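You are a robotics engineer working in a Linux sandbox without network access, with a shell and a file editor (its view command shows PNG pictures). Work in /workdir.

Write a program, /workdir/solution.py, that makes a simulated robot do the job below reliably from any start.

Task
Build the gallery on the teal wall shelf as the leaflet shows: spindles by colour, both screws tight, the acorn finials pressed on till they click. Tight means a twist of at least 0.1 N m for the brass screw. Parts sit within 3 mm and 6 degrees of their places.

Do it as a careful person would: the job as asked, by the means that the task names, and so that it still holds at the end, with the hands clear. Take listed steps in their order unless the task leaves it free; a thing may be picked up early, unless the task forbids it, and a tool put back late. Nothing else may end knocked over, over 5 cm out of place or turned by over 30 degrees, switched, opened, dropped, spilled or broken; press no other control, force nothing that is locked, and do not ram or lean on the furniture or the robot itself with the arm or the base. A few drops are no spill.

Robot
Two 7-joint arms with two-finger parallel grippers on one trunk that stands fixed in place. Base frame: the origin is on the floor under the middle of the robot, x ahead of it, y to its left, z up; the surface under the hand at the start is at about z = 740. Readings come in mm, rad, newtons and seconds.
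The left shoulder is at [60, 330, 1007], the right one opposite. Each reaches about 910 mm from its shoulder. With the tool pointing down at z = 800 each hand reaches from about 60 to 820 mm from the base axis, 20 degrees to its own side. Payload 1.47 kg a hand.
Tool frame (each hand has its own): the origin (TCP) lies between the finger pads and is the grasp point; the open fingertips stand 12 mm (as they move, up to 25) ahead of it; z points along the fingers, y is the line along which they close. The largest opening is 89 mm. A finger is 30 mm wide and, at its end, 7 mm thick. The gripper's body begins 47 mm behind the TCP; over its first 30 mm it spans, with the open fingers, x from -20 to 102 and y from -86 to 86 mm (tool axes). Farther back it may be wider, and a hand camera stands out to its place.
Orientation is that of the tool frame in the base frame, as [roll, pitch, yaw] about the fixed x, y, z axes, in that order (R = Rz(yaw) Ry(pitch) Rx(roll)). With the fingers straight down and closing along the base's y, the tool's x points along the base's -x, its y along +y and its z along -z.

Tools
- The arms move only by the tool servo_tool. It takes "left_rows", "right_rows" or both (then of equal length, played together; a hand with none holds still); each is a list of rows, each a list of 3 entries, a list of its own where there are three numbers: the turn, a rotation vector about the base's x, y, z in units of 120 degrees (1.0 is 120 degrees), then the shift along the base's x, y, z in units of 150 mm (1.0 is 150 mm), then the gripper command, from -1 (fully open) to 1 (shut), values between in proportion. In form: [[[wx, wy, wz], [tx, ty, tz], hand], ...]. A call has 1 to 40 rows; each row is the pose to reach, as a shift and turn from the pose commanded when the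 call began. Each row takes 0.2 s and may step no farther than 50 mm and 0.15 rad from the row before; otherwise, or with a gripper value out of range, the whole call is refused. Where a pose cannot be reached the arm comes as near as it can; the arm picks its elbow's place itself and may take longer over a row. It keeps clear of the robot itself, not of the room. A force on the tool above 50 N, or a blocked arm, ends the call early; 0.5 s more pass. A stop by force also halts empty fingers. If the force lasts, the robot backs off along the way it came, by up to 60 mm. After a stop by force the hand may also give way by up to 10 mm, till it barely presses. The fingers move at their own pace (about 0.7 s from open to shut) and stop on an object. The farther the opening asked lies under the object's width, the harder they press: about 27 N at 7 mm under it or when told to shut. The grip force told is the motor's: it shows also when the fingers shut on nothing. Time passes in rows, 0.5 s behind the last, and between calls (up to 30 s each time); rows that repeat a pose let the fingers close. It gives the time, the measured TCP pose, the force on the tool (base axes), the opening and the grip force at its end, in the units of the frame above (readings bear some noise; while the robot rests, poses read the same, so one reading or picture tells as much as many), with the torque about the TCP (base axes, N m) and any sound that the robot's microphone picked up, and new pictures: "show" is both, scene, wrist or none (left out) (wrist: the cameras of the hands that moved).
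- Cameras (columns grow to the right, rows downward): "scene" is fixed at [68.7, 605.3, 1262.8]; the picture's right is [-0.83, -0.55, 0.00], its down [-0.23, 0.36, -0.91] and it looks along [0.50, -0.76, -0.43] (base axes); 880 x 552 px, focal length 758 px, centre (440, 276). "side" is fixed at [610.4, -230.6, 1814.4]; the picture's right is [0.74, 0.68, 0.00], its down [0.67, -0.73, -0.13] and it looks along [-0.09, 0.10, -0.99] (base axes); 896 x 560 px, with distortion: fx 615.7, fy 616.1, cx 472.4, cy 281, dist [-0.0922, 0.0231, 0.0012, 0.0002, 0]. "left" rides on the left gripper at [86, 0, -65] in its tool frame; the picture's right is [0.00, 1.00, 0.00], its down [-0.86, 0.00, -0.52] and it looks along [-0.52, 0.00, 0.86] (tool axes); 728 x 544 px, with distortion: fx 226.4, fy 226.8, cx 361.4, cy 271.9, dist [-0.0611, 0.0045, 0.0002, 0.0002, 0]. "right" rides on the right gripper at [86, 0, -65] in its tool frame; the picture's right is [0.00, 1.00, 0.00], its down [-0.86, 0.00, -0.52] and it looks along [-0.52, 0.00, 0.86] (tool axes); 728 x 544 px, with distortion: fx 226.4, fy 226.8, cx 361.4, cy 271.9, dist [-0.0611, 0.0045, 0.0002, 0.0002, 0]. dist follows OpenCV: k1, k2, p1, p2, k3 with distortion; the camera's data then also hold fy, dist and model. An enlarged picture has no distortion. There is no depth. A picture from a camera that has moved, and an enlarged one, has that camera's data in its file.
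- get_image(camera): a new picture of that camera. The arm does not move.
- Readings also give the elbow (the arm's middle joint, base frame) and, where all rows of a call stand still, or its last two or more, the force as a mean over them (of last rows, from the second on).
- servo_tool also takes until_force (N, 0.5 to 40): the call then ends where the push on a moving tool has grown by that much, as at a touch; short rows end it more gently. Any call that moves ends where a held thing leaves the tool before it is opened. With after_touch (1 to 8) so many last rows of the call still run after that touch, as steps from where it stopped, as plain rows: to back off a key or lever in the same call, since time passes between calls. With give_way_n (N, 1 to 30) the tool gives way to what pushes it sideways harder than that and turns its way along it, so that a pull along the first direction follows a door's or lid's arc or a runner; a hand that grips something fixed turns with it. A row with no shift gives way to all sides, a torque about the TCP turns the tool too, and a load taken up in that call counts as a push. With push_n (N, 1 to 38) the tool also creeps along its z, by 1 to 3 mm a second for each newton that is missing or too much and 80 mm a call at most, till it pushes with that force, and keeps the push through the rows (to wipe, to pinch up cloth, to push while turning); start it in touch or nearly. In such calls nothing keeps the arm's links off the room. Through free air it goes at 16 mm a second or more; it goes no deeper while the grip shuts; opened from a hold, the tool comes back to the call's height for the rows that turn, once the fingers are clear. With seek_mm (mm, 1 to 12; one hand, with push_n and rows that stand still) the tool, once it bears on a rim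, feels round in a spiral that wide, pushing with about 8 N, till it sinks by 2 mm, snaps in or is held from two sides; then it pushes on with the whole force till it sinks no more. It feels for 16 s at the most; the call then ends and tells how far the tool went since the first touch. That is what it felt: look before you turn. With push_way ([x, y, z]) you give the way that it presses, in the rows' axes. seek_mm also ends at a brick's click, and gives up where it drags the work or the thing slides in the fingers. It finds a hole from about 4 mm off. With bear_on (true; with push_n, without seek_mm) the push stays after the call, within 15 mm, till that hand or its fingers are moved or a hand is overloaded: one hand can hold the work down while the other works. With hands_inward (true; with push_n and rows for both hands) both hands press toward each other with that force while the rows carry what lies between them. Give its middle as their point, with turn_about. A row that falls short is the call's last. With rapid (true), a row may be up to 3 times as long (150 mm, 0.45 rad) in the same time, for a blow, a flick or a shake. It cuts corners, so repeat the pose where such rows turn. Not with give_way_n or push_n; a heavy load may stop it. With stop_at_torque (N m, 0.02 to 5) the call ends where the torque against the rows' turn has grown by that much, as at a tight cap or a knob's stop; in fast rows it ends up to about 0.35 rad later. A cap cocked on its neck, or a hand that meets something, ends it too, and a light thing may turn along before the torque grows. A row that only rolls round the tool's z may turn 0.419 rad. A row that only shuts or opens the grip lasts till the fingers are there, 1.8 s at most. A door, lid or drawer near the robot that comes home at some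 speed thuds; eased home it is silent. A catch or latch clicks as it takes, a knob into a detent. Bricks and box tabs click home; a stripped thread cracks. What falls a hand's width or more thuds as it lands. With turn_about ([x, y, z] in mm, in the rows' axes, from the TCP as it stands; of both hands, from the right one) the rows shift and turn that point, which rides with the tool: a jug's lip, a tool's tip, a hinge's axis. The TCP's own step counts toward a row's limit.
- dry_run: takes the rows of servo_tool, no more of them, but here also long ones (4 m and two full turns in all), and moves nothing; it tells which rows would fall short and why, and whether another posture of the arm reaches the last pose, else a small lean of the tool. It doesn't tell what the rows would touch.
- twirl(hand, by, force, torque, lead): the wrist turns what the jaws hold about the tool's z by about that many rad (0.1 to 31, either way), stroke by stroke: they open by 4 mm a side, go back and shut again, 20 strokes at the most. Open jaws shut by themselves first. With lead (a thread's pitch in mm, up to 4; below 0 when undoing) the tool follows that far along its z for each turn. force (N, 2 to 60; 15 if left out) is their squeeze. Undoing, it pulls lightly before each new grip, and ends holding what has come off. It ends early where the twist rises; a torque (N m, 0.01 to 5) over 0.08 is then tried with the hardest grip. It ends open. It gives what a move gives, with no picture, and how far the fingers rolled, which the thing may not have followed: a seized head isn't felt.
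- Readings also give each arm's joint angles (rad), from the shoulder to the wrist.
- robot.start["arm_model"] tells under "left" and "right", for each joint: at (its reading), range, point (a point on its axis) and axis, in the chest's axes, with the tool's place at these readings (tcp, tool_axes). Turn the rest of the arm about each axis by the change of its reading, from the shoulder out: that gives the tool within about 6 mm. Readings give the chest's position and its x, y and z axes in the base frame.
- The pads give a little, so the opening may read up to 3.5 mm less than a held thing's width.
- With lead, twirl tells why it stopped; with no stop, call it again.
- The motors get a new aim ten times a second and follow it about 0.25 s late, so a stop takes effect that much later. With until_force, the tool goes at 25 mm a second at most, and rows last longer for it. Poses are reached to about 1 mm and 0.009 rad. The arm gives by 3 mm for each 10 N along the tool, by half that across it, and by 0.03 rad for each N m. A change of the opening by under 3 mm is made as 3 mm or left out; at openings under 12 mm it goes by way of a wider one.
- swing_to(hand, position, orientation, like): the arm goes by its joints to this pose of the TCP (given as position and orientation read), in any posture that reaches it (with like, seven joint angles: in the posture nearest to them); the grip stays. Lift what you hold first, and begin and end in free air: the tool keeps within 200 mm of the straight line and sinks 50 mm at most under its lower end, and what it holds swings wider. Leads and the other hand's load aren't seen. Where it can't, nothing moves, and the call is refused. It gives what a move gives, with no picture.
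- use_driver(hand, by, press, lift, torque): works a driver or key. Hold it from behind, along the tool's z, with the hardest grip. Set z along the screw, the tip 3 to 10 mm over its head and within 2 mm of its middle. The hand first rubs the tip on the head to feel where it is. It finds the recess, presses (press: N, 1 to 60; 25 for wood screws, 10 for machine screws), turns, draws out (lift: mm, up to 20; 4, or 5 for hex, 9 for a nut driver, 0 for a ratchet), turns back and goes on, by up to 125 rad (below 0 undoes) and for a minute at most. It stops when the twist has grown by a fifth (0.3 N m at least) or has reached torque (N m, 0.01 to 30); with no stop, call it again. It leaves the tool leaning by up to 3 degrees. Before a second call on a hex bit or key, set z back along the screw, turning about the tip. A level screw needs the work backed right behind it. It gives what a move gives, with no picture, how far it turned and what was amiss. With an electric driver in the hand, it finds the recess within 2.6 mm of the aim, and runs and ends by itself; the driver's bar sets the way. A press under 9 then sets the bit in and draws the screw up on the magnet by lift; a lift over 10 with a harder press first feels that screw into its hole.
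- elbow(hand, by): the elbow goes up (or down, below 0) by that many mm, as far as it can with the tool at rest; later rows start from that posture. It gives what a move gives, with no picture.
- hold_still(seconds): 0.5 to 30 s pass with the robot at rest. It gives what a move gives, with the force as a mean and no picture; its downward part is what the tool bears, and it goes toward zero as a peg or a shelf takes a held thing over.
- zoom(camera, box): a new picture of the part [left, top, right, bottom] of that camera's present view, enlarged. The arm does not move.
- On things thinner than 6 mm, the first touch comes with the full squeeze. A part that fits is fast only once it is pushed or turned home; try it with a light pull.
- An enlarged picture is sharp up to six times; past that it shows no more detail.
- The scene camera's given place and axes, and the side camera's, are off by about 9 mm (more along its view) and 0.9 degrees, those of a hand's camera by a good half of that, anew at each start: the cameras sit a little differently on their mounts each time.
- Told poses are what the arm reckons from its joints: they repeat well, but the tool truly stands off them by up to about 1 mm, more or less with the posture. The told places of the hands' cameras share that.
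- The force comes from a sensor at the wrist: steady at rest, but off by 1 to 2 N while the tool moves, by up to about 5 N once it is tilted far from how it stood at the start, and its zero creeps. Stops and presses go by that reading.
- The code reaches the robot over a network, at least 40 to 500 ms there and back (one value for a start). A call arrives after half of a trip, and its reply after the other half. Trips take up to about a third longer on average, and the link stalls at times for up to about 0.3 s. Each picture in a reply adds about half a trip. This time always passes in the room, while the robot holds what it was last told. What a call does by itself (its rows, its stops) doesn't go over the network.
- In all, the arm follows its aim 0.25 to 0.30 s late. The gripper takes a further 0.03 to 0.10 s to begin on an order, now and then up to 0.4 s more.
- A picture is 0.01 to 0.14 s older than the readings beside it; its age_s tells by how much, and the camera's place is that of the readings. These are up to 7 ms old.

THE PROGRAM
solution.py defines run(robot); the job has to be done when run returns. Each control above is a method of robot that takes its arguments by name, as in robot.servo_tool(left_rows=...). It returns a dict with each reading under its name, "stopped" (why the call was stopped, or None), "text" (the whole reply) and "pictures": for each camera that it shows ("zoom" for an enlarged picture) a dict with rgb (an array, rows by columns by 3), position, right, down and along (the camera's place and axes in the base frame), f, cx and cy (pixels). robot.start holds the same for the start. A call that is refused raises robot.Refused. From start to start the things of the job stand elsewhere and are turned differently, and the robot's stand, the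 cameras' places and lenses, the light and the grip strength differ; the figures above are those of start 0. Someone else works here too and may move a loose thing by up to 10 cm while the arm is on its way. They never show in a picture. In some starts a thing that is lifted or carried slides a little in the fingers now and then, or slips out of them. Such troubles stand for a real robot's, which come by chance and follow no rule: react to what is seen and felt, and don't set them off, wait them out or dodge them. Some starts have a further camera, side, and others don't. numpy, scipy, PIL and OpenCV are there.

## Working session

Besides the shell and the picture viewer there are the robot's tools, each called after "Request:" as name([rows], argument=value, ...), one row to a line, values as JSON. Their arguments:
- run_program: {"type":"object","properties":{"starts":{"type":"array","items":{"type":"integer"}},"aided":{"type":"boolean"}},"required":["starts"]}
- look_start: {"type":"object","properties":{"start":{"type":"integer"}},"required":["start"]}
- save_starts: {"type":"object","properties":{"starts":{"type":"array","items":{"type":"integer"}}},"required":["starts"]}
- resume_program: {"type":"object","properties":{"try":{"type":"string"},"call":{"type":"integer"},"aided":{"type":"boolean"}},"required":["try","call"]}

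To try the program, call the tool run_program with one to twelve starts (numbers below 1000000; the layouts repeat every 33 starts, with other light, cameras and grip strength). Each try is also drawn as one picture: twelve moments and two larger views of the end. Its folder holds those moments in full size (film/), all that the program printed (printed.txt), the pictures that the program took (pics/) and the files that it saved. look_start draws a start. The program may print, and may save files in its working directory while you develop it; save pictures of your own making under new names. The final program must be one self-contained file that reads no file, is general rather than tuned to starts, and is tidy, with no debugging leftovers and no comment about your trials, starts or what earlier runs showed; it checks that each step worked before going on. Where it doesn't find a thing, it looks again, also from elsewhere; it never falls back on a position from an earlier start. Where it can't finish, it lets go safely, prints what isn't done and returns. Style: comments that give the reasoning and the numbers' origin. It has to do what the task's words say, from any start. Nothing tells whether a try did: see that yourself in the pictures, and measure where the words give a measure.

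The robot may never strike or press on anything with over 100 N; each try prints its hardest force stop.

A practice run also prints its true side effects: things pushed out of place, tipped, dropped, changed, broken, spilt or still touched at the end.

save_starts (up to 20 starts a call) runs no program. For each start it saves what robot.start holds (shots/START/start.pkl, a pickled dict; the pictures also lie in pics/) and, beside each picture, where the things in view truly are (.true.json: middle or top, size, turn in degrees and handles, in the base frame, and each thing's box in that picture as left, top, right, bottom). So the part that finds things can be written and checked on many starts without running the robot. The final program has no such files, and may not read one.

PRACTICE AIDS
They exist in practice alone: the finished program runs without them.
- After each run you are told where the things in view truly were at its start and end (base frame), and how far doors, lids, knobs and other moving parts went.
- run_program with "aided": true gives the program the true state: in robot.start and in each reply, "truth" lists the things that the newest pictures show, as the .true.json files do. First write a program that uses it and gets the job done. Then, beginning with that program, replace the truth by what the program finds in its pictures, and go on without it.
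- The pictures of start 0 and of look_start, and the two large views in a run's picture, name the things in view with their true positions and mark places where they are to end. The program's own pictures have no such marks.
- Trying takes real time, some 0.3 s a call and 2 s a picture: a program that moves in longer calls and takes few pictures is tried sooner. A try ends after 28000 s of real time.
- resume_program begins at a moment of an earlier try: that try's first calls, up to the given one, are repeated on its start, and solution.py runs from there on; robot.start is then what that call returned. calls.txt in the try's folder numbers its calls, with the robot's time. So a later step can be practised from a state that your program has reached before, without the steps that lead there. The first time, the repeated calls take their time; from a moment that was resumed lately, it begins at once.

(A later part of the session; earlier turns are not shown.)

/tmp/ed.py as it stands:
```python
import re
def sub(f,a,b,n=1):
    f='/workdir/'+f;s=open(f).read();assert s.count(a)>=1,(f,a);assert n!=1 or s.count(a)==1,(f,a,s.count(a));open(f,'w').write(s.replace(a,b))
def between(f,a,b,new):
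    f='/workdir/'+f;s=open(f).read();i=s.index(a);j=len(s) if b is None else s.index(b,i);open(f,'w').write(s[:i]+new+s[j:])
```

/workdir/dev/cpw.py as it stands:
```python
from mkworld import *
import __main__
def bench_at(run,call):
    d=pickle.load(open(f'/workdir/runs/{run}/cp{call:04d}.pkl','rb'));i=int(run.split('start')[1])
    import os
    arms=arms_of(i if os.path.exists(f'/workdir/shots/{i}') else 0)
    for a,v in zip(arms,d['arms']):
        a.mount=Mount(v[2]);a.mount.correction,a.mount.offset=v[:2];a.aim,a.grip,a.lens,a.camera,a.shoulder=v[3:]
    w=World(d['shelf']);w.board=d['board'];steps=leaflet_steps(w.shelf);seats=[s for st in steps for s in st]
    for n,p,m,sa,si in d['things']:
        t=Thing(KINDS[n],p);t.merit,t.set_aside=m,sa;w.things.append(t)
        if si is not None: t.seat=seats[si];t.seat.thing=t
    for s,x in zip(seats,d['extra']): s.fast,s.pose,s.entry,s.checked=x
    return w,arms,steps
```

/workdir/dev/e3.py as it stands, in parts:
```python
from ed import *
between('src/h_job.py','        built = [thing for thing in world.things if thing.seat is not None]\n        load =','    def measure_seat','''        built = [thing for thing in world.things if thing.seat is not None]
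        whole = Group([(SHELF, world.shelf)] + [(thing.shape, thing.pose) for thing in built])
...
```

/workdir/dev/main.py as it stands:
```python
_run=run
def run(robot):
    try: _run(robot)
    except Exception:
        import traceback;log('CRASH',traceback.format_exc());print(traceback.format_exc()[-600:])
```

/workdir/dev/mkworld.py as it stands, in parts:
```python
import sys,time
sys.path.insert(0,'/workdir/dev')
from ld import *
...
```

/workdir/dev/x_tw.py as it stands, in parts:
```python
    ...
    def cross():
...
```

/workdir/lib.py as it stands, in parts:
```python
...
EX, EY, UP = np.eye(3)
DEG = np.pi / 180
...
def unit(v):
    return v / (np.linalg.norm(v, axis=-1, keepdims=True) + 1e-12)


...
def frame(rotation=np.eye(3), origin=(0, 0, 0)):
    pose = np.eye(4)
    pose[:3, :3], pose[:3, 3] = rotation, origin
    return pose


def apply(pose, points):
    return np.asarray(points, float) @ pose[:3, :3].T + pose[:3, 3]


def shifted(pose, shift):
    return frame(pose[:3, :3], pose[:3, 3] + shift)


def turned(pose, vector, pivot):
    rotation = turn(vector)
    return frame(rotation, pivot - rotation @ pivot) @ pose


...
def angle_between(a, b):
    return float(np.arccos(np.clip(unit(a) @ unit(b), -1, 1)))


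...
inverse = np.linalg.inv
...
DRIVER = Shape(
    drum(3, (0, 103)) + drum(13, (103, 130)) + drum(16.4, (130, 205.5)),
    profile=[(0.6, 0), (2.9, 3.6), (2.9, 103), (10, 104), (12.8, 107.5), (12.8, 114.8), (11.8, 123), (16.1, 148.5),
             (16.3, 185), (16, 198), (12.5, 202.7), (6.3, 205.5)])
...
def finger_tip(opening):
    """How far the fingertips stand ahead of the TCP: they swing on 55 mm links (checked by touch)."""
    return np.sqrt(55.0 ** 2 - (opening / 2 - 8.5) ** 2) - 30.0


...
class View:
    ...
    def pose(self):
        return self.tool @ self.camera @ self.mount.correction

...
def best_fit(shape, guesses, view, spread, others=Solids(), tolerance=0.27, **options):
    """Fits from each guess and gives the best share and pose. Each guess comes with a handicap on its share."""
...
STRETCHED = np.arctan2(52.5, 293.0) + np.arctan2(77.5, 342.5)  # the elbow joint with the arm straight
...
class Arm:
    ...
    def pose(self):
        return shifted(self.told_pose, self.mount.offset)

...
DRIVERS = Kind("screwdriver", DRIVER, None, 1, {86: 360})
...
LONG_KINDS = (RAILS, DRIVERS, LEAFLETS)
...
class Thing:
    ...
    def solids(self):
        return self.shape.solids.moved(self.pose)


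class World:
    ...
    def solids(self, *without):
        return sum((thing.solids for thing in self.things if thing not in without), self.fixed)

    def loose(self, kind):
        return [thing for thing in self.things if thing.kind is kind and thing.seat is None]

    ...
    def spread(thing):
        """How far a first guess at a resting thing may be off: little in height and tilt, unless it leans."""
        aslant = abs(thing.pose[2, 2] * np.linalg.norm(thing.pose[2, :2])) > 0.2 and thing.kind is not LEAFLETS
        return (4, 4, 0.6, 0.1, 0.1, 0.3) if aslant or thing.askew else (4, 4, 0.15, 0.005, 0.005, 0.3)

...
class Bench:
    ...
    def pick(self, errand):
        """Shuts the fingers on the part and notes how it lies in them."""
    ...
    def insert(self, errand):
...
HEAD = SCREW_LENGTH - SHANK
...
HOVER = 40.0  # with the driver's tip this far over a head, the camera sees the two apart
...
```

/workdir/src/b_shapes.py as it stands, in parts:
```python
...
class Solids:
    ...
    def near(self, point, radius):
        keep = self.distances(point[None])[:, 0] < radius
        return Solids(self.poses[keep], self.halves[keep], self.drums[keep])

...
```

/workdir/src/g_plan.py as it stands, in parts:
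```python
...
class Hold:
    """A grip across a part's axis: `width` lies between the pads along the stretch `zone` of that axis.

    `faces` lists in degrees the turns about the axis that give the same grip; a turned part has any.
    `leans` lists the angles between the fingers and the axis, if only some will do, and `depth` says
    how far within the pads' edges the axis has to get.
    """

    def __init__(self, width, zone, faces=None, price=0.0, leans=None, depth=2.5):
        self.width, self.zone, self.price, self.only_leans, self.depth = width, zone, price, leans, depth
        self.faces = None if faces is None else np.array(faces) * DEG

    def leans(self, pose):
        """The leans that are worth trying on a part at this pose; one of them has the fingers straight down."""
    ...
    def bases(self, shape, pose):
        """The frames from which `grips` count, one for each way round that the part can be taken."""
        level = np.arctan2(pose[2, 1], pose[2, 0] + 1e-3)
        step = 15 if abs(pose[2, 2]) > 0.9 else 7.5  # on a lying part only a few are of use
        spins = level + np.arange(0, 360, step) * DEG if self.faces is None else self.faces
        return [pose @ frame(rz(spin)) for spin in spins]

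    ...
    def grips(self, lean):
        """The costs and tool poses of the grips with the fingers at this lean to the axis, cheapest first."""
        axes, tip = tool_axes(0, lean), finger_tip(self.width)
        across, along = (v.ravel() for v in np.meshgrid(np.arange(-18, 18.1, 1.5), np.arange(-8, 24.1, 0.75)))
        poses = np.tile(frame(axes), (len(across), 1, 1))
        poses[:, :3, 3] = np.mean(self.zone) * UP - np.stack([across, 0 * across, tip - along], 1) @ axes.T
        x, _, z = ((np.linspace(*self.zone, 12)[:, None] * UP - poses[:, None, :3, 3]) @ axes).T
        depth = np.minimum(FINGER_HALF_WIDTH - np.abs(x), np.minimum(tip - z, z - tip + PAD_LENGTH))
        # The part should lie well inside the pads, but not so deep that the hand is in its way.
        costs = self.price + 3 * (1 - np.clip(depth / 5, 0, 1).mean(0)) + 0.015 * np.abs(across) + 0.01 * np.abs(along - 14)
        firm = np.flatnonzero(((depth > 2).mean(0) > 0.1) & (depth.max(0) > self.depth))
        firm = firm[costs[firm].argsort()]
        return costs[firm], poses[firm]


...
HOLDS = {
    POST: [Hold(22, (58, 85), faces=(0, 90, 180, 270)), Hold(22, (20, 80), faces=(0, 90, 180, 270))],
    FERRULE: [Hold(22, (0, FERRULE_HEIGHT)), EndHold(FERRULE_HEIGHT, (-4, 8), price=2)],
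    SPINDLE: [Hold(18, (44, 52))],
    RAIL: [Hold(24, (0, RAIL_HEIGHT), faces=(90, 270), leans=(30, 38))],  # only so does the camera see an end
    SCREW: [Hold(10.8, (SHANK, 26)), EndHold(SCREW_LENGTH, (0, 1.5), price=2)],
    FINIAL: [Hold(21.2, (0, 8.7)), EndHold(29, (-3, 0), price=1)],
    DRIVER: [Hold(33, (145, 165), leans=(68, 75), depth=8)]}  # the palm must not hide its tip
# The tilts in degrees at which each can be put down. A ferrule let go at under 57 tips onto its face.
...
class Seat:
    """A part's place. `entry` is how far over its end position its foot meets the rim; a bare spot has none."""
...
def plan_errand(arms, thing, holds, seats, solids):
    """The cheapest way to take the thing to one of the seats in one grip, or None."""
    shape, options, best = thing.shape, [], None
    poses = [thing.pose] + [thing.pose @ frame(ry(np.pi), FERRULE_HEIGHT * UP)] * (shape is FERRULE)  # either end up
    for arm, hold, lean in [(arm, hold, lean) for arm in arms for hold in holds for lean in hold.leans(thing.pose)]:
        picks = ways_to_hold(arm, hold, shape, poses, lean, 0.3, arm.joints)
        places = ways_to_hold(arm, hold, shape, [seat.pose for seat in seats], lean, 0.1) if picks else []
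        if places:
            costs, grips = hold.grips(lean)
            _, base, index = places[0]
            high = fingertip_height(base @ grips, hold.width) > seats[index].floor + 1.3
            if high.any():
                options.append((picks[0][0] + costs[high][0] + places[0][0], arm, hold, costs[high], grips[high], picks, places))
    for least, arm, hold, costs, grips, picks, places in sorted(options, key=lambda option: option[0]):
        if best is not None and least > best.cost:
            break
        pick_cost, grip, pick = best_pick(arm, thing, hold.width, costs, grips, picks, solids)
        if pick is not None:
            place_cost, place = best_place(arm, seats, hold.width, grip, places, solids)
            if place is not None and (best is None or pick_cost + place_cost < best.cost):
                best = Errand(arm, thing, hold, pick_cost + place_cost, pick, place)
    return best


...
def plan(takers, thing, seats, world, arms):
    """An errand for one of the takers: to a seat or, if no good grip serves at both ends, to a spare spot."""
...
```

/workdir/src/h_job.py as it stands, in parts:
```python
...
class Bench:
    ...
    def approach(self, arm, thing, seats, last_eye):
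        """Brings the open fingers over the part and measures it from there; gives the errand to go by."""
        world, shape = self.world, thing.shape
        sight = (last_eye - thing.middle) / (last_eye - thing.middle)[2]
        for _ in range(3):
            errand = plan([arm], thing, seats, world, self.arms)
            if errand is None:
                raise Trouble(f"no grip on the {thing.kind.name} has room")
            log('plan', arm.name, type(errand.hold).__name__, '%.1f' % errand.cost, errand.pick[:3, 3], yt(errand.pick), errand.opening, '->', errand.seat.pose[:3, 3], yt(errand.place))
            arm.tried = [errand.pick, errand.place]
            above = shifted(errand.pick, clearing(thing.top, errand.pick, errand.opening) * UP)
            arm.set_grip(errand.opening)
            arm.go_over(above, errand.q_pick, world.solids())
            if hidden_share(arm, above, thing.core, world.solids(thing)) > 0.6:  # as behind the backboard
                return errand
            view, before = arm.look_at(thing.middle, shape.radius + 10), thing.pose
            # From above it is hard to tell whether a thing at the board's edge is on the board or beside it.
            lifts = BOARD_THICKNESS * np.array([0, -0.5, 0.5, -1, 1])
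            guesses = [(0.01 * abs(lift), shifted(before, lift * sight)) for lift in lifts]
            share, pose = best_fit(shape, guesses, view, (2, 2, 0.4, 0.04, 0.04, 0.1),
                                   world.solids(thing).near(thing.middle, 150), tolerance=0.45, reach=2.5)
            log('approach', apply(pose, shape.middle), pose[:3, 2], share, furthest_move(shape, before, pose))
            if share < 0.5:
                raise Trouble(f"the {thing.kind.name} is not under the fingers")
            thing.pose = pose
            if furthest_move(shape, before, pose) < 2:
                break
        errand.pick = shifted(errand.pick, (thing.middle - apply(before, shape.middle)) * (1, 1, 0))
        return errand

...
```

```bash
cd /workdir/dev; cat > /tmp/e1.py <<'E'
import sys; sys.path.insert(0,'/workdir/dev')
from ed import *
sub('src/g_plan.py','''    how far within the pads' edges the axis has to get.''','''    how far within the pads' edges the axis has to get; twice that is as good as can be.''')
sub('src/g_plan.py','''        costs = self.price + 3 * (1 - np.clip(depth / 5, 0, 1).mean(0)) + 0.015 * np.abs(across) + 0.01 * np.abs(along - 14)''',
'''        shallow = 1 - np.clip(depth / (2 * self.depth), 0, 1).mean(0)
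        costs = self.price + 3 * shallow + 0.015 * np.abs(across) + 0.01 * np.abs(along - 14)''')
sub('src/g_plan.py','leans=(68, 75), depth=8)','leans=(68, 75), depth=4.5)')
sub('src/g_plan.py','lean, 0.3, arm.joints)','lean, 0.4 if shape is DRIVER else 0.3, arm.joints)')
E
python3 /tmp/e1.py; cat > t_dv2.py <<'E'
from cpw import *
import sys
hold=HOLDS[DRIVER][0]
for r,c,mids in (('024_start1',237,[[823.29,-263.36,761.6]]),('024_start18',447,[[ 823.9,-412.1,762.26]])):
  w,arms,steps=bench_at(r,c)
  d=w.loose(DRIVERS)[0]
  p0=d.pose.copy()
  for dx,dz,tz in ((0,0,0.07),(0,-0.7,0.04),(3,0,0.07),(3,-1,0.04),(-3,0.5,0.07),(-50,0,0.07),(-100,0,0.07)):
    d.pose=turned(p0,np.cross(p0[:3,2],unit(np.array([0,-1,tz]))),apply(p0,DRIVER.middle));d.pose=shifted(d.pose,np.array([dx,0,dz]))
    s=steps[4][0]
    hook = Seat(DRIVERS, frame(origin=s.rim + UP), HEAD, HOVER - HEAD)
    e=plan(arms,d,[hook],w,arms)
    if e is None: print(r,dx,dz,tz,None);continue
    h=inverse(e.pick)@d.pose
    g=apply(h,155*UP)
    print(r,dx,dz,tz,'cost %.1f'%e.cost,e.pick[:3,3].round(1),'skew %.2f'%e.pick[2,1],'open',e.opening,'along %.1f across %.1f'%(finger_tip(33)-g[2],g[0]),'lean %.0f'%(angle_between(h[:3,2],-UP)/DEG),'q4 %.2f'%(e.q_pick[3]-STRETCHED))
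E
cd /workdir; python3 build.py dev/hooks.py dev/main.py; cd dev; timeout 550 python3 t_dv2.py
```

```text
024_start1 0 0 0.07 cost 4.1 [ 818.8 -320.2  782.2] skew -0.26 open 45 along 7.0 across -1.5 lean 75 q4 0.55
024_start1 0 -0.7 0.04 cost 5.0 [ 818.  -318.4  782.6] skew -0.26 open 45 along 4.8 across 1.5 lean 75 q4 0.55
024_start1 3 0 0.07 cost 4.2 [ 821.8 -320.2  782.2] skew -0.26 open 45 along 7.0 across -1.5 lean 75 q4 0.51
024_start1 3 -1 0.04 cost 5.1 [ 820.9 -316.9  782.6] skew -0.26 open 45 along 4.7 across 3.0 lean 75 q4 0.52
024_start1 -3 0.5 0.07 cost 3.9 [ 815.9 -318.6  782.3] skew -0.26 open 45 along 7.8 across -0.0 lean 75 q4 0.58
024_start1 -50 0 0.07 cost 3.2 [ 771.3 -318.   779.3] skew -0.13 open 45 along 10.8 across -0.0 lean 75 q4 0.73
024_start1 -100 0 0.07 cost 2.7 [ 723.1 -317.4  776.4] skew -0.00 open 45 along 13.8 across 0.0 lean 75 q4 0.87
024_start18 0 0 0.07 cost 6.3 [ 815.2 -466.4  785.2] skew -0.38 open 45 along 3.3 across 4.5 lean 68 q4 0.50
024_start18 0 -0.7 0.04 None
024_start18 3 0 0.07 cost 6.5 [ 818.2 -466.4  785.2] skew -0.38 open 45 along 3.2 across 4.5 lean 68 q4 0.46
024_start18 3 -1 0.04 None
024_start18 -3 0.5 0.07 cost 5.9 [ 812.4 -466.2  785.1] skew -0.38 open 45 along 4.0 across 4.5 lean 68 q4 0.52
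024_start18 -50 0 0.07 None
024_start18 -100 0 0.07 cost 8.0 [ 715.5 -471.   784.6] skew -0.38 open 38.0 along 2.5 across 0.0 lean 68 q4 1.17
```

```bash
cd /workdir; cat src/f_world.py
```

```text
# ---------------------------------------------------------------------------------------------
# What is where
# ---------------------------------------------------------------------------------------------

class Kind:
    """A sort of thing: its shape, its colour, how many there are, and how it can rest.

    `rests` gives in degrees each tilt, and the turn about the vertical after which it looks the same again.
    """

    def __init__(self, name, shape, colour, count, rests):
        self.name, self.shape, self.colour, self.count = name, shape, colour, count
        self.rests = [(tilt * DEG, period * DEG) for tilt, period in rests.items()]

    def resting(self, tilt, yaw, place):
        """The pose with the thing's middle over the place and its lowest point at the place's height."""
        pose = frame(rz(yaw) @ ry(tilt))
        middle, lowest = apply(pose, self.shape.middle), apply(pose, self.shape.points)[:, 2].min()
        return shifted(pose, place - np.r_[middle[:2], lowest])


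# Colours are log tones after the white balance, as a middle and a spread, read off the parts under
# many lights. The ferrule also rests aslant on the board's edge.
CREAM = (0.02, -0.11, 0.4), (0.08, 0.13, 0.27)
WHITE = (-0.02, 0.04, 0.4), (0.1, 0.15, 0.2)
BRASS = (0.31, -1.12, 0), (0.17, 0.5, 9), (0.03, -0.3, 0.4), (0.15, 0.3, 0.15)
FERRULES = Kind("ferrule", FERRULE, WHITE, 5, {0: 1, 90: 180, 37: 360})
POSTS = Kind("post", POST, CREAM, 2, {0: 90, 90: 360})
FINIALS = Kind("finial", FINIAL, CREAM, 2, {0: 1, 95: 360, 68: 360, 122: 360})
SCREWS = Kind("screw", SCREW, BRASS, 2, {0: 1, 83: 360, 60: 360, 106: 360})
BLUE = Kind("blue spindle", SPINDLE, ((-0.12, 0.32, 0), (0.17, 0.19, 9)), 2, {0: 1, 90: 360})
ORANGE = Kind("orange spindle", SPINDLE, ((0.52, -0.35, 0), (0.16, 0.15, 9)), 2, {0: 1, 90: 360})
YELLOW = Kind("yellow spindle", SPINDLE, ((0.2, -0.92, 0), (0.13, 0.4, 9)), 1, {0: 1, 90: 360})
SMALL_KINDS = (POSTS, BLUE, ORANGE, YELLOW, FERRULES, FINIALS, SCREWS)
RAILS = Kind("rail", RAIL, ((0.28, -0.4, 0), (0.09, 0.14, 9)), 1, {0: 180})
DRIVERS = Kind("screwdriver", DRIVER, None, 1, {86: 360})
LEAFLETS = Kind("leaflet", LEAFLET, None, 1, {30: 360})
LONG_KINDS = (RAILS, DRIVERS, LEAFLETS)
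LIKELY = 1.0  # a merit; a part well seen rates 3 to 7
TABLE_LEDGE = 30.0  # the table's front edge is this far from the board's
NUDGE = 120.0  # someone else may move a thing by 100 mm


def look_alikes(colours):
    """The small kinds that may show one of these colours; the light can make cream and white alike."""
    colours = colours | ({CREAM, WHITE} if colours & {CREAM, WHITE} else set())
    return [kind for kind in SMALL_KINDS if kind.colour in colours]


class Thing:
    def __init__(self, kind, pose, askew=False):
        self.kind, self.shape, self.pose = kind, kind.shape, pose
        self.askew = askew  # whether it is caught on the rim of a seat, and so may stand at any tilt
        self.share = self.length = self.merit = 0.0  # how much of how long an outline the pictures bear out
        self.seat = None  # where it has been built in
        self.set_aside = False  # whether it has been put down on a spare spot

    @property
    def sure(self):
        """Chance likenesses in wood, shadow and other things bear out up to 0.85 of an outline."""
        return self.share > 0.88 and self.merit > 2 * LIKELY

    @property
    def middle(self):
        return apply(self.pose, self.shape.middle)

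    @property
    def core(self):
        return apply(self.pose, self.shape.core)

    @property
    def top(self):
        return apply(self.pose, self.shape.points)[:, 2].max()

    @property
    def solids(self):
        return self.shape.solids.moved(self.pose)


class World:
    """The table, the board, the shelf and the things about them, as far as the pictures have shown them."""

    def __init__(self, shelf):
        self.shelf, self.board, self.things = shelf, None, []
        self.board_top = shelf[2, 3] - SHELF_HEIGHT
        self.table = self.board_top - BOARD_THICKNESS

    @property
    def fixed(self):
        table = box((250, 1500), (-1500, 1500), (self.table - 200, self.table))
        return table + BOARD.solids.moved(self.board) + SHELF.solids.moved(self.shelf)

    def solids(self, *without):
        return sum((thing.solids for thing in self.things if thing not in without), self.fixed)

    def loose(self, kind):
        return [thing for thing in self.things if thing.kind is kind and thing.seat is None]

    def beyond_board(self, point):
        """How far outside the board's edge the point lies; below 0 over the board."""
        return float((np.abs(apply(inverse(self.board), point)[:2]) - BOARD.high[:2]).max())

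    def floors(self, kind, tilt, point):
        """The heights on which a thing with its middle about there could rest at that tilt."""
        beyond, slack = self.beyond_board(point), 0.7 * kind.shape.radius
        if apply(inverse(self.board), point)[0] < BOARD.low[0] - TABLE_LEDGE - slack:
            return []
        if abs(np.sin(2 * tilt)) > 0.4:  # aslant: leaning on the board's edge, its lower end on the table
            return [self.table] if -slack < beyond < 2 * slack else []
        if tilt == 0 and kind.shape is SPINDLE:  # it hangs in its rack by the collar
            return [self.board_top + 1.2] * (beyond < 0)
        floors = [self.table] * (beyond > -slack) + [self.board_top] * (beyond < slack)
        if tilt > 0 or kind.shape in (FERRULE, FINIAL):  # the others stand only in the holes of blocks and shelf
            fixed = self.fixed
            over = (np.abs(fixed.local(point[None])[:, 0, :2]) < fixed.halves[:, :2]).all(1)
            tops = (fixed.poses[:, 2, 3] + fixed.halves[:, 2])[over]
            floors += [top for top in tops if self.board_top + 5 < top < self.board_top + 30]
        return floors

    def can_rest(self, thing):
        """Whether the pose is a possible one: not inside the board or a block, nor hanging in the air."""
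        points = apply(thing.pose, thing.shape.points)
        in_hole = thing.pose[2, 2] > 0.99 and thing.shape in (POST, SPINDLE, SCREW)
        if not in_hole and (self.fixed.distance(thing.core) < -1.5).mean() > 0.15:
            return False
        if points[:, 2].min() > self.table + 5:
            return self.beyond_board(thing.middle) < 4
        gap = BOARD.solids.moved(self.board).distance(points).min()
        aslant = abs(thing.pose[2, 2] * np.linalg.norm(thing.pose[2, :2])) > 0.2
        return -3.5 < gap < (3.5 if aslant else np.inf)

    @staticmethod
    def spread(thing):
        """How far a first guess at a resting thing may be off: little in height and tilt, unless it leans."""
        aslant = abs(thing.pose[2, 2] * np.linalg.norm(thing.pose[2, :2])) > 0.2 and thing.kind is not LEAFLETS
        return (4, 4, 0.6, 0.1, 0.1, 0.3) if aslant or thing.askew else (4, 4, 0.15, 0.005, 0.005, 0.3)

    def find_board(self, views):
        centre = shifted(self.shelf, -SHELF_HEIGHT * UP)
        guesses = [centre @ frame(rz(yaw), (0, 0, -BOARD_THICKNESS)) for yaw in np.arange(-10, 10.1, 0.5) * DEG]
        _, pose = Plan(views, centre[:3, 3], 560, 3).search(BOARD, guesses, 100, pieces=200)[0]
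        for reach in (5, 2):
            pose = fit(BOARD, pose, views, (5, 5, 0.01, 1e-4, 1e-4, 0.02), reach)
        if agreement(BOARD, pose, views, tolerance=0.9)[0] < 0.4:
            raise Trouble("the board was not seen")
        self.board = pose

    def judge(self, thing, views, reach=2.5):
        """Fits the thing to the views and rates it by how much of its outline fits and by its colour."""
        others = self.solids(thing).near(thing.middle, thing.shape.radius + 100)
        thing.pose = fit(thing.shape, thing.pose, views, self.spread(thing), reach, others=others)
        thing.share, thing.length = agreement(thing.shape, thing.pose, views, others, tolerance=0.42)
        inside, around = self.colour_fit(thing.kind, thing.pose, views, others)
        # Where the outline fits only so-so, it counts against the thing if its colour goes on beyond it.
        colour = max(inside - around * np.clip(12 * (1 - thing.share), 0.5, 2), 0.02 * inside)
        thing.merit = 1.25 * max(thing.share - 0.55, 0.03 * thing.share) * np.sqrt(min(thing.length, 150)) * colour ** 0.7
        log_thing(thing, thing.length, colour)
        return thing

    @staticmethod
    def colour_fit(kind, pose, views, others):
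        """How well the kind's colour is found within the outline, and around it."""
        if kind.colour is None:
            return 1.0, 0.0
        core, fits = apply(pose, kind.shape.core), []
        for view in views:
            shown = core[view.shows(core) & ~(view.hand + others).hide(core, view.eye)]
            if len(shown) > 3:
                inside = likeness(sample(view.tone, view.project(shown)[None])[0], kind.colour)
                pixels = view.project(apply(pose, kind.shape.points))
                ways = rz(np.arange(32) * np.pi / 16)[:, :2, 0]
                halo = pixels[(pixels @ ways.T).argmax(0)] + 3 * view.scale(core[0]) * ways
                halo = np.vstack([halo + share * (np.roll(halo, 1, 0) - halo) for share in (0, 0.25, 0.5, 0.75)])
                lengths = np.tile(np.linalg.norm(halo[:32] - np.roll(halo[:32], 1, 0), axis=1), 4)
                outside = np.average(likeness(sample(view.tone, halo[None])[0], kind.colour), weights=lengths)
                fits.append((np.percentile(inside, 78), outside))
        return max(fits, default=(0.0, 0.0))

    def seeds(self, view, kind):
        """Pixels about which the picture has a patch of this kind's colour."""
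        scale = view.f / (view.eye[2] - self.board_top)
        like = likeness(view.tone, kind.colour)
        patch = cv2.GaussianBlur(like, (0, 0), 3 * scale) - 0.7 * cv2.GaussianBlur(like, (0, 0), 12 * scale)
        peaks = (patch >= cv2.dilate(patch, np.ones((int(20 * scale),) * 2))) & (patch > 0.17)
        return np.argwhere(peaks)[:, ::-1].astype(float)

    def identify(self, view, pixel, kinds):
        """The thing of one of these kinds that best explains the picture about that pixel, if any does."""
        trials = []
        for kind in kinds:
            shape, radius = kind.shape, 0.8 * kind.shape.radius
            for tilt, period in kind.rests:
                rise = apply(kind.resting(tilt, 0, np.zeros(3)), shape.middle)[2]
                for floor in self.floors(kind, tilt, view.onto(pixel[None], self.board_top + rise)[0]):
                    centre = view.onto(pixel[None], floor + rise)[0]
                    plan = Plan([view], centre, radius + 1.3 * shape.radius, 1.0)
                    if plan.strength.max((1, 2)).min() < 0.3:  # every part has clear edges in most directions
                        continue
                    first = kind.resting(tilt, 0, centre - rise * UP)
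                    guesses = [turned(first, yaw * UP, centre) for yaw in np.arange(0, period, 4 / min(shape.radius, 30))]
                    found = [(score, Thing(kind, pose)) for score, pose in plan.search(shape, guesses, radius, kind.colour)]
                    found = [(score, thing) for score, thing in found[:12] if score > 0.15 and self.can_rest(thing)]
                    other_way = [f for f in found if f[1].pose[:2, 2] @ found[0][1].pose[:2, 2] < 0]
                    trials += found[:1] + other_way[:1]
        judged = [self.judge(thing, [view]) for _, thing in sorted(trials, key=lambda trial: -trial[0])[:6]]
        return max(filter(self.can_rest, judged), key=lambda thing: thing.merit, default=None)

    def find_small(self, views):
        """Adds the small things that the views show for sure and that are not known yet; gives the doubtful ones."""
        seeds = []
        for view, kind in itertools.product(views, SMALL_KINDS):
            pixels = self.seeds(view, kind)
            for pixel, point in zip(pixels, view.onto(pixels, self.board_top)):
                # Steep sights come first, and brass last, for a post's insert looks like a screw's head.
                seeds.append((angle_between(view.eye - point, UP) + 2 * (kind is SCREWS), view, pixel, point, kind))
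        tried, doubtful = [], []
        for _, view, pixel, point, kind in sorted(seeds, key=lambda seed: seed[0]):
            known = sum((thing.solids.grown(3) for thing in self.things), view.hand)
            if known.hide(point[None] - 5 * unit(view.eye - point), view.eye)[0]:
                continue
            if any(other is view and np.linalg.norm(point - place) < 8 for other, place in tried):
                continue
            tried.append((view, point))
            near = {seed[4].colour for seed in seeds if seed[1] is view and np.linalg.norm(seed[3] - point) < 12}
            thing = self.identify(view, pixel, look_alikes(near))
            if thing is not None and self.has_room_for(thing):
                (self.things if thing.sure else doubtful).append(thing)
        return sorted(doubtful, key=lambda thing: -thing.merit)

    def lacks(self, kind):
        return sum(thing.kind is kind for thing in self.things) < kind.count

    def second_look(self, thing, close_up, kinds):
        """What a close-up shows at the place of a thing that is not among the known ones, or None."""
        found = [self.judge(Thing(thing.kind, thing.pose, thing.askew), [close_up]),
                 self.identify(close_up, close_up.project(thing.middle), kinds)]
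        best = max(filter(None, found), key=lambda other: other.merit)
        best.set_aside = thing.set_aside
        log('second look', thing.kind.name, thing.middle, '%.1f' % thing.merit, '->', best.kind.name, best.middle, best.pose[:3, 2], '%.1f' % best.merit, np.array(best.debug))
        return best if best.share > 0.68 and best.merit > LIKELY and self.has_room_for(best) else None

    def has_room_for(self, thing):
        return all((other.solids.distance(thing.core) < 0).mean() < 0.15 for other in self.things)

    def find_long(self, kind, views, centre, radius):
        """Looks for one of the long things within the radius of that place; it replaces the one known."""
        floor = self.table if kind is LEAFLETS else self.board_top
        place = np.r_[centre[:2], floor]
        (tilt, period), = kind.rests
        yaws = np.arange(0, period, 3.5 / kind.shape.radius)
        if kind is LEAFLETS:  # it faces the robot, and the board's long edges must not pass for its foot
            plan = Plan(views, place, radius + kind.shape.radius, 2.5, BOARD.solids.moved(self.board).grown(8))
            yaws = yaws[yaws < np.pi / 2] - np.pi / 4
        else:
            plan = Plan(views, place + 16 * UP, radius + kind.shape.radius, 2.5)
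        found = plan.search(kind.shape, [kind.resting(tilt, yaw, place) for yaw in yaws], radius, kind.colour)
        old = self.loose(kind)
        self.things = [thing for thing in self.things if thing not in old]
        # A long thing's sides fit wherever it is slid along them, so it is tried a little to both ends as well.
        along = np.eye(3)[np.argmax(kind.shape.high - kind.shape.low)]
        poses = [pose @ frame(origin=slide * along) for _, pose in found[:2] for slide in (0, -4, 4)]
        judged = [self.judge(self.judge(Thing(kind, pose), views, 4), views) for pose in poses + [t.pose for t in old]]
        # A short stretch of outline finds a chance likeness almost anywhere.
        evidence = [thing.share * np.sqrt(min(thing.length / 300, 1)) for thing in judged]
        self.things += [judged[np.argmax(evidence)]] if max(evidence) > 0.55 else old

    def in_sight(self, thing, view):
        """The share of the thing that lies in the picture with nothing known in front of it."""
        core = thing.core[self.fixed.distance(thing.core) > 0]
        return float((view.shows(core, 12) & ~(view.hand + self.solids(thing)).hide(core, view.eye)).mean())

    def observe(self, view, enlarge, effort):
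        """Checks the loose things that the view takes in, and adds what is new in it.

        Doubts are settled by close-ups, which `enlarge` takes about a place; `effort` limits those of new things.
        """
        def settle(thing, kinds):
            thing = self.second_look(thing, enlarge(thing.middle, thing.shape.radius + 15), kinds)
            self.things += [thing] if thing else []

        for thing in [thing for thing in self.things if thing.seat is None]:
            sight = self.in_sight(thing, view)
            if thing.kind in LONG_KINDS:
                if sight > 0.3 and self.judge(thing, [view]).share < 0.7:
                    self.find_long(thing.kind, [view], thing.middle, NUDGE)
            elif sight > 0.85 and not self.judge(thing, [view], 4).sure:
                self.things.remove(thing)
                settle(thing, [thing.kind])
        for thing in self.find_small([view]):
            kinds = look_alikes({thing.kind.colour})
            if effort and any(map(self.lacks, kinds)) and self.has_room_for(thing):
                settle(thing, kinds)
                effort -= 1
```

```bash
cd /workdir/dev; cat > /tmp/e1.py <<'E'
import sys; sys.path.insert(0,'/workdir/dev')
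from ed import *
sub('src/g_plan.py','> 0.9 else 7.5  # on a lying part only a few are of use','> 0.9 else 3.75 if shape is DRIVER else 7.5  # when it lies, only a few are of use')
sub('src/h_job.py','''            share, pose = best_fit(shape, guesses, view, (2, 2, 0.4, 0.04, 0.04, 0.1),
                                   world.solids(thing).near(thing.middle, 150), tolerance=0.45, reach=2.5)''','''            spread = world.spread(thing) if thing.kind in LONG_KINDS else (2, 2, 0.4, 0.04, 0.04, 0.1)
            share, pose = best_fit(shape, guesses, view, spread, world.solids(thing).near(thing.middle, 150), tolerance=0.45, reach=2.5)''')
E
python3 /tmp/e1.py; sed -i 's/,(-50,0,0.07),(-100,0,0.07)//; s/(0,-0.7,0.04)/(0,-0.5,0.065)/; s/(3,-1,0.04)/(6,-0.5,0.065)/' t_dv2.py
cd /workdir; python3 build.py dev/hooks.py dev/main.py; cd dev; timeout 550 python3 t_dv2.py; grep -n "DRIVER = " -A8 ../src/b_shapes.py; grep -h "approach\|plan " ../runs/025_start{34,51}/log.txt | tail -8
```

```text
024_start1 0 0 0.07 cost 4.1 [ 818.8 -320.2  782.2] skew -0.26 open 45 along 7.0 across -1.5 lean 75 q4 0.55
024_start1 0 -0.5 0.065 cost 4.4 [ 818.5 -319.   782.4] skew -0.26 open 45 along 6.2 across 0.0 lean 75 q4 0.55
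024_start1 3 0 0.07 cost 4.2 [ 821.8 -320.2  782.2] skew -0.26 open 45 along 7.0 across -1.5 lean 75 q4 0.51
024_start1 6 -0.5 0.065 cost 4.6 [ 824.5 -319.   782.4] skew -0.26 open 45 along 6.3 across -0.0 lean 75 q4 0.48
024_start1 -3 0.5 0.07 cost 3.9 [ 815.9 -318.6  782.3] skew -0.26 open 45 along 7.8 across -0.0 lean 75 q4 0.58
024_start18 0 0 0.07 cost 6.3 [ 815.2 -466.4  785.2] skew -0.38 open 45 along 3.3 across 4.5 lean 68 q4 0.50
024_start18 0 -0.5 0.065 cost 6.5 [ 814.9 -466.8  785.1] skew -0.38 open 45 along 2.5 across 4.5 lean 68 q4 0.50
024_start18 3 0 0.07 cost 6.5 [ 818.2 -466.4  785.2] skew -0.38 open 45 along 3.2 across 4.5 lean 68 q4 0.46
024_start18 6 -0.5 0.065 cost 6.9 [ 820.9 -466.8  785.1] skew -0.38 open 45 along 2.5 across 4.5 lean 68 q4 0.42
024_start18 -3 0.5 0.07 cost 5.9 [ 812.4 -466.2  785.1] skew -0.38 open 45 along 4.0 across 4.5 lean 68 q4 0.52
242:DRIVER = Shape(
243-    drum(3, (0, 103)) + drum(13, (103, 130)) + drum(16.4, (130, 205.5)),
244-    profile=[(0.6, 0), (2.9, 3.6), (2.9, 103), (10, 104), (12.8, 107.5), (12.8, 114.8), (11.8, 123), (16.1, 148.5),
245-             (16.3, 185), (16, 198), (12.5, 202.7), (6.3, 205.5)])
246-LEAFLET = Shape(  # an A3 card that leans back by 30 degrees; here it stands upright, its face toward -x
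247-    box((0, 8), (-240, 240), (0, 297)), box_edges((0, 0.1), (-210, 210), (0, 297), 6))
248-
249-# The board with the blocks that are fixed on it: two spindle racks, the post rack and the screw block.
250-BOARD_THICKNESS = 9.0
[ 77  151.5] plan right Hold 3.2 [ 817.85 -319.21  782.45] yaw -89 tilt -11 45 -> [ 595.13 -113.18  850.14] yaw -60 tilt 75
[ 81  162.4] approach [ 823.29 -263.36  761.6 ] [-0.   -1.    0.04] 0.9379396767061876 2.729632971635631
    errand = self.approach(errand.arm, thing, [seat for seat in seats if seat.kind is thing.kind], eye)
  File "solution.py", line 2107, in approach
    errand = self.approach(errand.arm, thing, [seat for seat in seats if seat.kind is thing.kind], eye)
  File "solution.py", line 2107, in approach
```

```bash
cd /workdir; for s in 0 10 11 14 15; do echo == $s; grep -h "tip at\|swung\|twist\|TWIST\|driver \[\|driver 0\|driver 1\|TROUBLE" runs/024_start$s/log.txt | tail -22 | cut -c1-170; done
```

```text
== 0
[798 1330.5] inspect screwdriver [ 672.97 -412.1   761.8 ] [-0.01 -1.    0.06] [  0.9  473.26   1.  ] moved [0.19 0.51 0.23]
[812 1355.8] driver 0.37 [-143.47   -0.71   71.41] [0.02 0.03 0.02 0.02 0.18 0.37 0.35 0.15 0.09 0.05 0.01]
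[817 1361.4] driver 0.26 [-143.48   -0.59   71.4 ] [0.03 0.02 0.03 0.08 0.26 0.26 0.25 0.16 0.13 0.05 0.02]
[821 1367.3] tip at [-0.44 -0.   -1.89]
[823 1372.7] swung None [ 0.02 -0.66 -2.81]
[824 1374.7] twist [0.01 0.07 0.36] [-1.6 -0.7  6.6]
[825 1375.7] swung None [-0.   -0.6  -2.95]
[826 1377.8] twist [0.07 0.04 0.11] [-1.7 -0.5  6.6]
[829 1380.5] TWIST 0.25 [('sq', 796, -93), ('br', 845, -155)]
[835 1392.0] driver 0.14 [-143.58   -0.25   71.15] [0.02 0.04 0.05 0.07 0.12 0.14 0.13 0.12 0.13 0.08 0.04]
[840 1397.1] driver 0.21 [-143.64   -0.52   71.01] [0.03 0.04 0.03 0.14 0.21 0.21 0.21 0.18 0.15 0.09 0.03]
[844 1403.0] tip at [ 0.23 -0.03 -1.58]
[846 1408.0] swung None [ 0.72  1.33 -2.81]
[847 1410.0] twist [ 0.   -0.03  0.28] [0.3 0.2 5.1]
[848 1411.0] swung None [ 0.63  1.24 -2.81]
[849 1413.1] twist [-0.1   0.09  0.  ] [-0.6 -0.1  5.7]
[852 1415.7] TWIST 0.28 [('sq', 797, 176), ('br', 845, 103)]
[864 1436.8] inspect screwdriver [ 672.37 -412.25  761.55] [ 0.   -1.    0.07] [  0.9  453.23   1.  ] moved [-1.25  0.92 -1.37]
== 10
[1063 1807.3] TROUBLE a screw's head is not down on the rail 
[1066 1811.2] inspect screwdriver [ 774.76 -364.14  763.61] [-0.   -1.    0.06] [  0.99 466.09   1.  ] moved [-0.7   0.6   0.39]
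[1083 1847.7] TROUBLE a screw's head is not down on the rail 
[1086 1851.7] inspect screwdriver [ 773.12 -363.96  762.97] [-0.   -1.    0.06] [  0.99 465.83   1.  ] moved [-1.7   1.17 -0.08]
[1103 1889.5] TROUBLE a screw's head is not down on the rail 
[1106 1893.7] inspect screwdriver [ 775.1  -364.45  762.83] [-0.02 -1.    0.06] [  0.99 462.54   1.  ] moved [-0.96  0.71 -0.07]
[1125 1932.1] TROUBLE a screw's head is not down on the rail 
[1128 1937.6] search screwdriver [ 773.2  -420.6   750.88] 1
[1131 1944.7] inspect screwdriver [ 782.12 -365.86  763.26] [ 0.04 -1.    0.06] [  0.99 463.3    1.  ] moved [-0.51 -0.59 -0.13]
[1147 1981.7] TROUBLE a screw's head is not down on the rail 
[1150 1985.7] inspect screwdriver [ 775.53 -364.59  762.79] [-0.01 -1.    0.06] [  0.98 466.43   1.  ] moved [ 0.58  0.52 -0.07]
[1167 2022.3] TROUBLE a screw's head is not down on the rail 
[1185 2060.8] TROUBLE a part has slipped out of the right hand 
[1215 2125.8] TROUBLE the place of a finial is not seen 
[1245 2184.1] TROUBLE the place of a finial is not seen 
[1273 2233.6] TROUBLE the place of a finial is not seen 
[1326 2376.6] TROUBLE the place of a finial is not seen 
[1357 2432.5] TROUBLE the place of a finial is not seen 
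[1384 2483.3] TROUBLE the place of a finial is not seen 
[1411 2533.7] TROUBLE the place of a finial is not seen 
[1437 2582.7] TROUBLE the place of a finial is not seen 
[1464 2639.4] TROUBLE the place of a finial is not seen 
== 11
[524 1072.9] TROUBLE the shelf is not seen 
[848 1679.3] inspect screwdriver [ 723.39 -411.93  761.68] [-0.   -1.    0.06] [  0.95 460.71   1.  ] moved [ 0.7   1.51 -0.1 ]
[863 1707.2] driver 0.29 [-148.46   -2.35   57.7 ] [ 0.01 -0.01 -0.    0.02  0.02  0.06  0.29  0.23  0.11  0.17  0.07]
[868 1712.5] driver 0.24 [-148.42   -2.43   57.82] [-0.01  0.01  0.02  0.02  0.23  0.22  0.24  0.11  0.12  0.12  0.09]
[872 1719.5] tip at [ 0.09  0.27 -2.49]
[874 1724.2] swung None [ 1.5   0.01 -3.46]
[875 1726.5] twist [-0.1   0.1   0.27] [ 0.7 -1.   5.3]
[876 1727.7] swung None [ 1.01  0.12 -3.51]
[877 1730.0] twist [0.04 0.09 0.11] [ 0.7 -0.1  5.1]
[880 1733.1] TWIST 0.16000000000000003 [('sq', 796, 87), ('br', 845, -130)]
[884 1740.0] driver 0.22 [-148.88   -2.09   56.31] [-0.01 -0.    0.01  0.2   0.22  0.22  0.12  0.14  0.11  0.09  0.08]
[889 1745.9] driver 0.27 [-148.8    -1.97   56.61] [0.06 0.03 0.01 0.03 0.26 0.27 0.27 0.13 0.09 0.08 0.08]
[893 1752.8] tip at [-0.24  0.15 -3.57]
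[895 1758.3] swung None [ 1.08  1.95 -3.61]
[896 1760.7] twist [-0.01  0.1   0.39] [ 0.8 -0.3  5.9]
[897 1761.9] swung None [ 1.21  1.77 -3.64]
[898 1764.2] twist [0.01 0.08 0.11] [ 0.8 -0.2  5.7]
[901 1767.4] TWIST 0.28 [('sq', 796, -94), ('br', 845, 96)]
[913 1793.7] inspect screwdriver [ 720.79 -413.61  762.77] [ 0.02 -1.    0.03] [  0.97 467.66   1.  ] moved [-1.29  0.01 -0.13]
== 14
[806 1406.7] TWIST 0.23 [('sq', 796, -94), ('br', 845, -132)]
[810 1412.1] driver 0.14 [-147.71    0.46   58.84] [0.03 0.04 0.04 0.04 0.05 0.07 0.09 0.14 0.13 0.12 0.1 ]
[818 1423.4] driver 0.15 [-147.41    1.77   59.76] [0.04 0.06 0.04 0.06 0.12 0.15 0.15 0.1  0.07 0.05 0.03]
[822 1430.0] tip at [-0.2  -0.04 -4.44]
[824 1434.4] swung None [ 1.81 -1.95 -4.24]
[825 1436.6] twist [-0.17 -0.05  0.01] [ 0.  -1.4  6. ]
[826 1437.7] swung None [ 1.67 -0.63 -4.23]
[827 1439.9] twist [-0.21 -0.03  0.  ] [-0.4 -1.7  6.3]
[830 1442.8] TWIST 0.01 [('sq', 796, 176), ('br', 845, 139)]
[842 1468.9] TROUBLE a screw's head is not down on the rail 
[847 1474.5] inspect screwdriver [ 723.47 -361.99  762.13] [-0.01 -1.    0.06] [  0.93 470.19   1.  ] moved [-0.2   1.01  0.11]
[866 1517.7] TROUBLE a screw's head is not down on the rail 
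[869 1521.5] inspect screwdriver [ 725.2  -362.25  762.12] [-0.02 -1.    0.06] [  0.89 469.93   1.  ] moved [0.15 1.81 0.81]
[881 1546.0] driver 0.21 [-149.64   -0.82   52.44] [-0.    0.    0.01  0.07  0.06  0.21  0.14  0.16  0.17  0.16  0.15]
[890 1561.2] driver 0.28 [-149.58   -0.69   52.62] [0.07 0.04 0.02 0.04 0.26 0.28 0.28 0.16 0.16 0.16 0.14]
[894 1567.5] tip at [ 0.13 -0.02 -2.13]
[896 1572.7] swung None [ 0.83  0.05 -3.24]
[897 1574.9] twist [-0.05 -0.03  0.25] [-0.5 -0.5  4.4]
[898 1576.0] swung None [ 0.81  0.09 -3.16]
[899 1578.2] twist [ 0.05 -0.12  0.01] [0.  0.  4.3]
[902 1581.2] TWIST 0.24 [('sq', 797, 176), ('br', 845, 121)]
[916 1614.1] inspect screwdriver [ 722.86 -363.21  762.12] [-0.   -1.    0.06] [  0.94 470.14   1.  ] moved [-0.87  0.89 -0.11]
== 15
[186  367.7] TROUBLE the ferrule is not under the fingers 
[222  442.0] TROUBLE the ferrule is not where it was 
[490  913.5] TROUBLE the shelf is not seen 
[843 1555.7] inspect screwdriver [ 722.66 -312.29  761.52] [-0.01 -1.    0.06] [  0.97 466.14   1.  ] moved [ 0.54  0.75 -0.13]
[854 1579.2] driver 0.33 [-149.37   -1.41   52.5 ] [0.04 0.   0.01 0.01 0.03 0.32 0.33 0.32 0.11 0.06 0.06]
[861 1592.4] driver 0.29 [-149.33   -1.35   52.66] [-0.    0.    0.01  0.03  0.29  0.25  0.28  0.12  0.11  0.12  0.11]
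[865 1599.1] tip at [-0.09 -0.21 -1.58]
[867 1604.4] swung None [ 0.65  1.6  -3.21]
[868 1606.7] twist [ 0.2  -0.07  0.02] [-1.7  1.2  4.9]
[869 1607.8] swung None [ 0.59  1.57 -2.97]
[870 1610.0] twist [ 0.09 -0.03 -0.23] [-1.9  1.   5.1]
[873 1613.0] TWIST 0.25 [('sq', 796, -94), ('br', 845, 94)]
[877 1619.2] driver 0.27 [-149.71   -1.7    51.22] [0.02 0.   0.02 0.25 0.26 0.27 0.11 0.11 0.12 0.15 0.16]
[885 1629.5] driver 0.30 [-149.73   -1.58   51.12] [0.01 0.01 0.01 0.03 0.3  0.26 0.25 0.1  0.12 0.12 0.18]
[889 1636.5] tip at [ 0.26 -0.   -2.55]
[891 1641.9] swung None [ 0.79  0.07 -3.41]
[892 1644.1] twist [-0.07 -0.12  0.01] [-2.  -0.3  3.8]
[893 1645.2] swung None [ 1.02  0.68 -3.42]
[894 1647.5] twist [ 0.09 -0.17 -0.25] [-1.8  0.7  3.3]
[897 1650.4] TWIST 0.26 [('sq', 796, -93), ('br', 845, 66)]
[911 1677.5] inspect screwdriver [ 721.45 -310.43  761.15] [-0.03 -1.    0.06] [  0.98 465.05   1.  ] moved [-1.64  2.82 -1.29]
```

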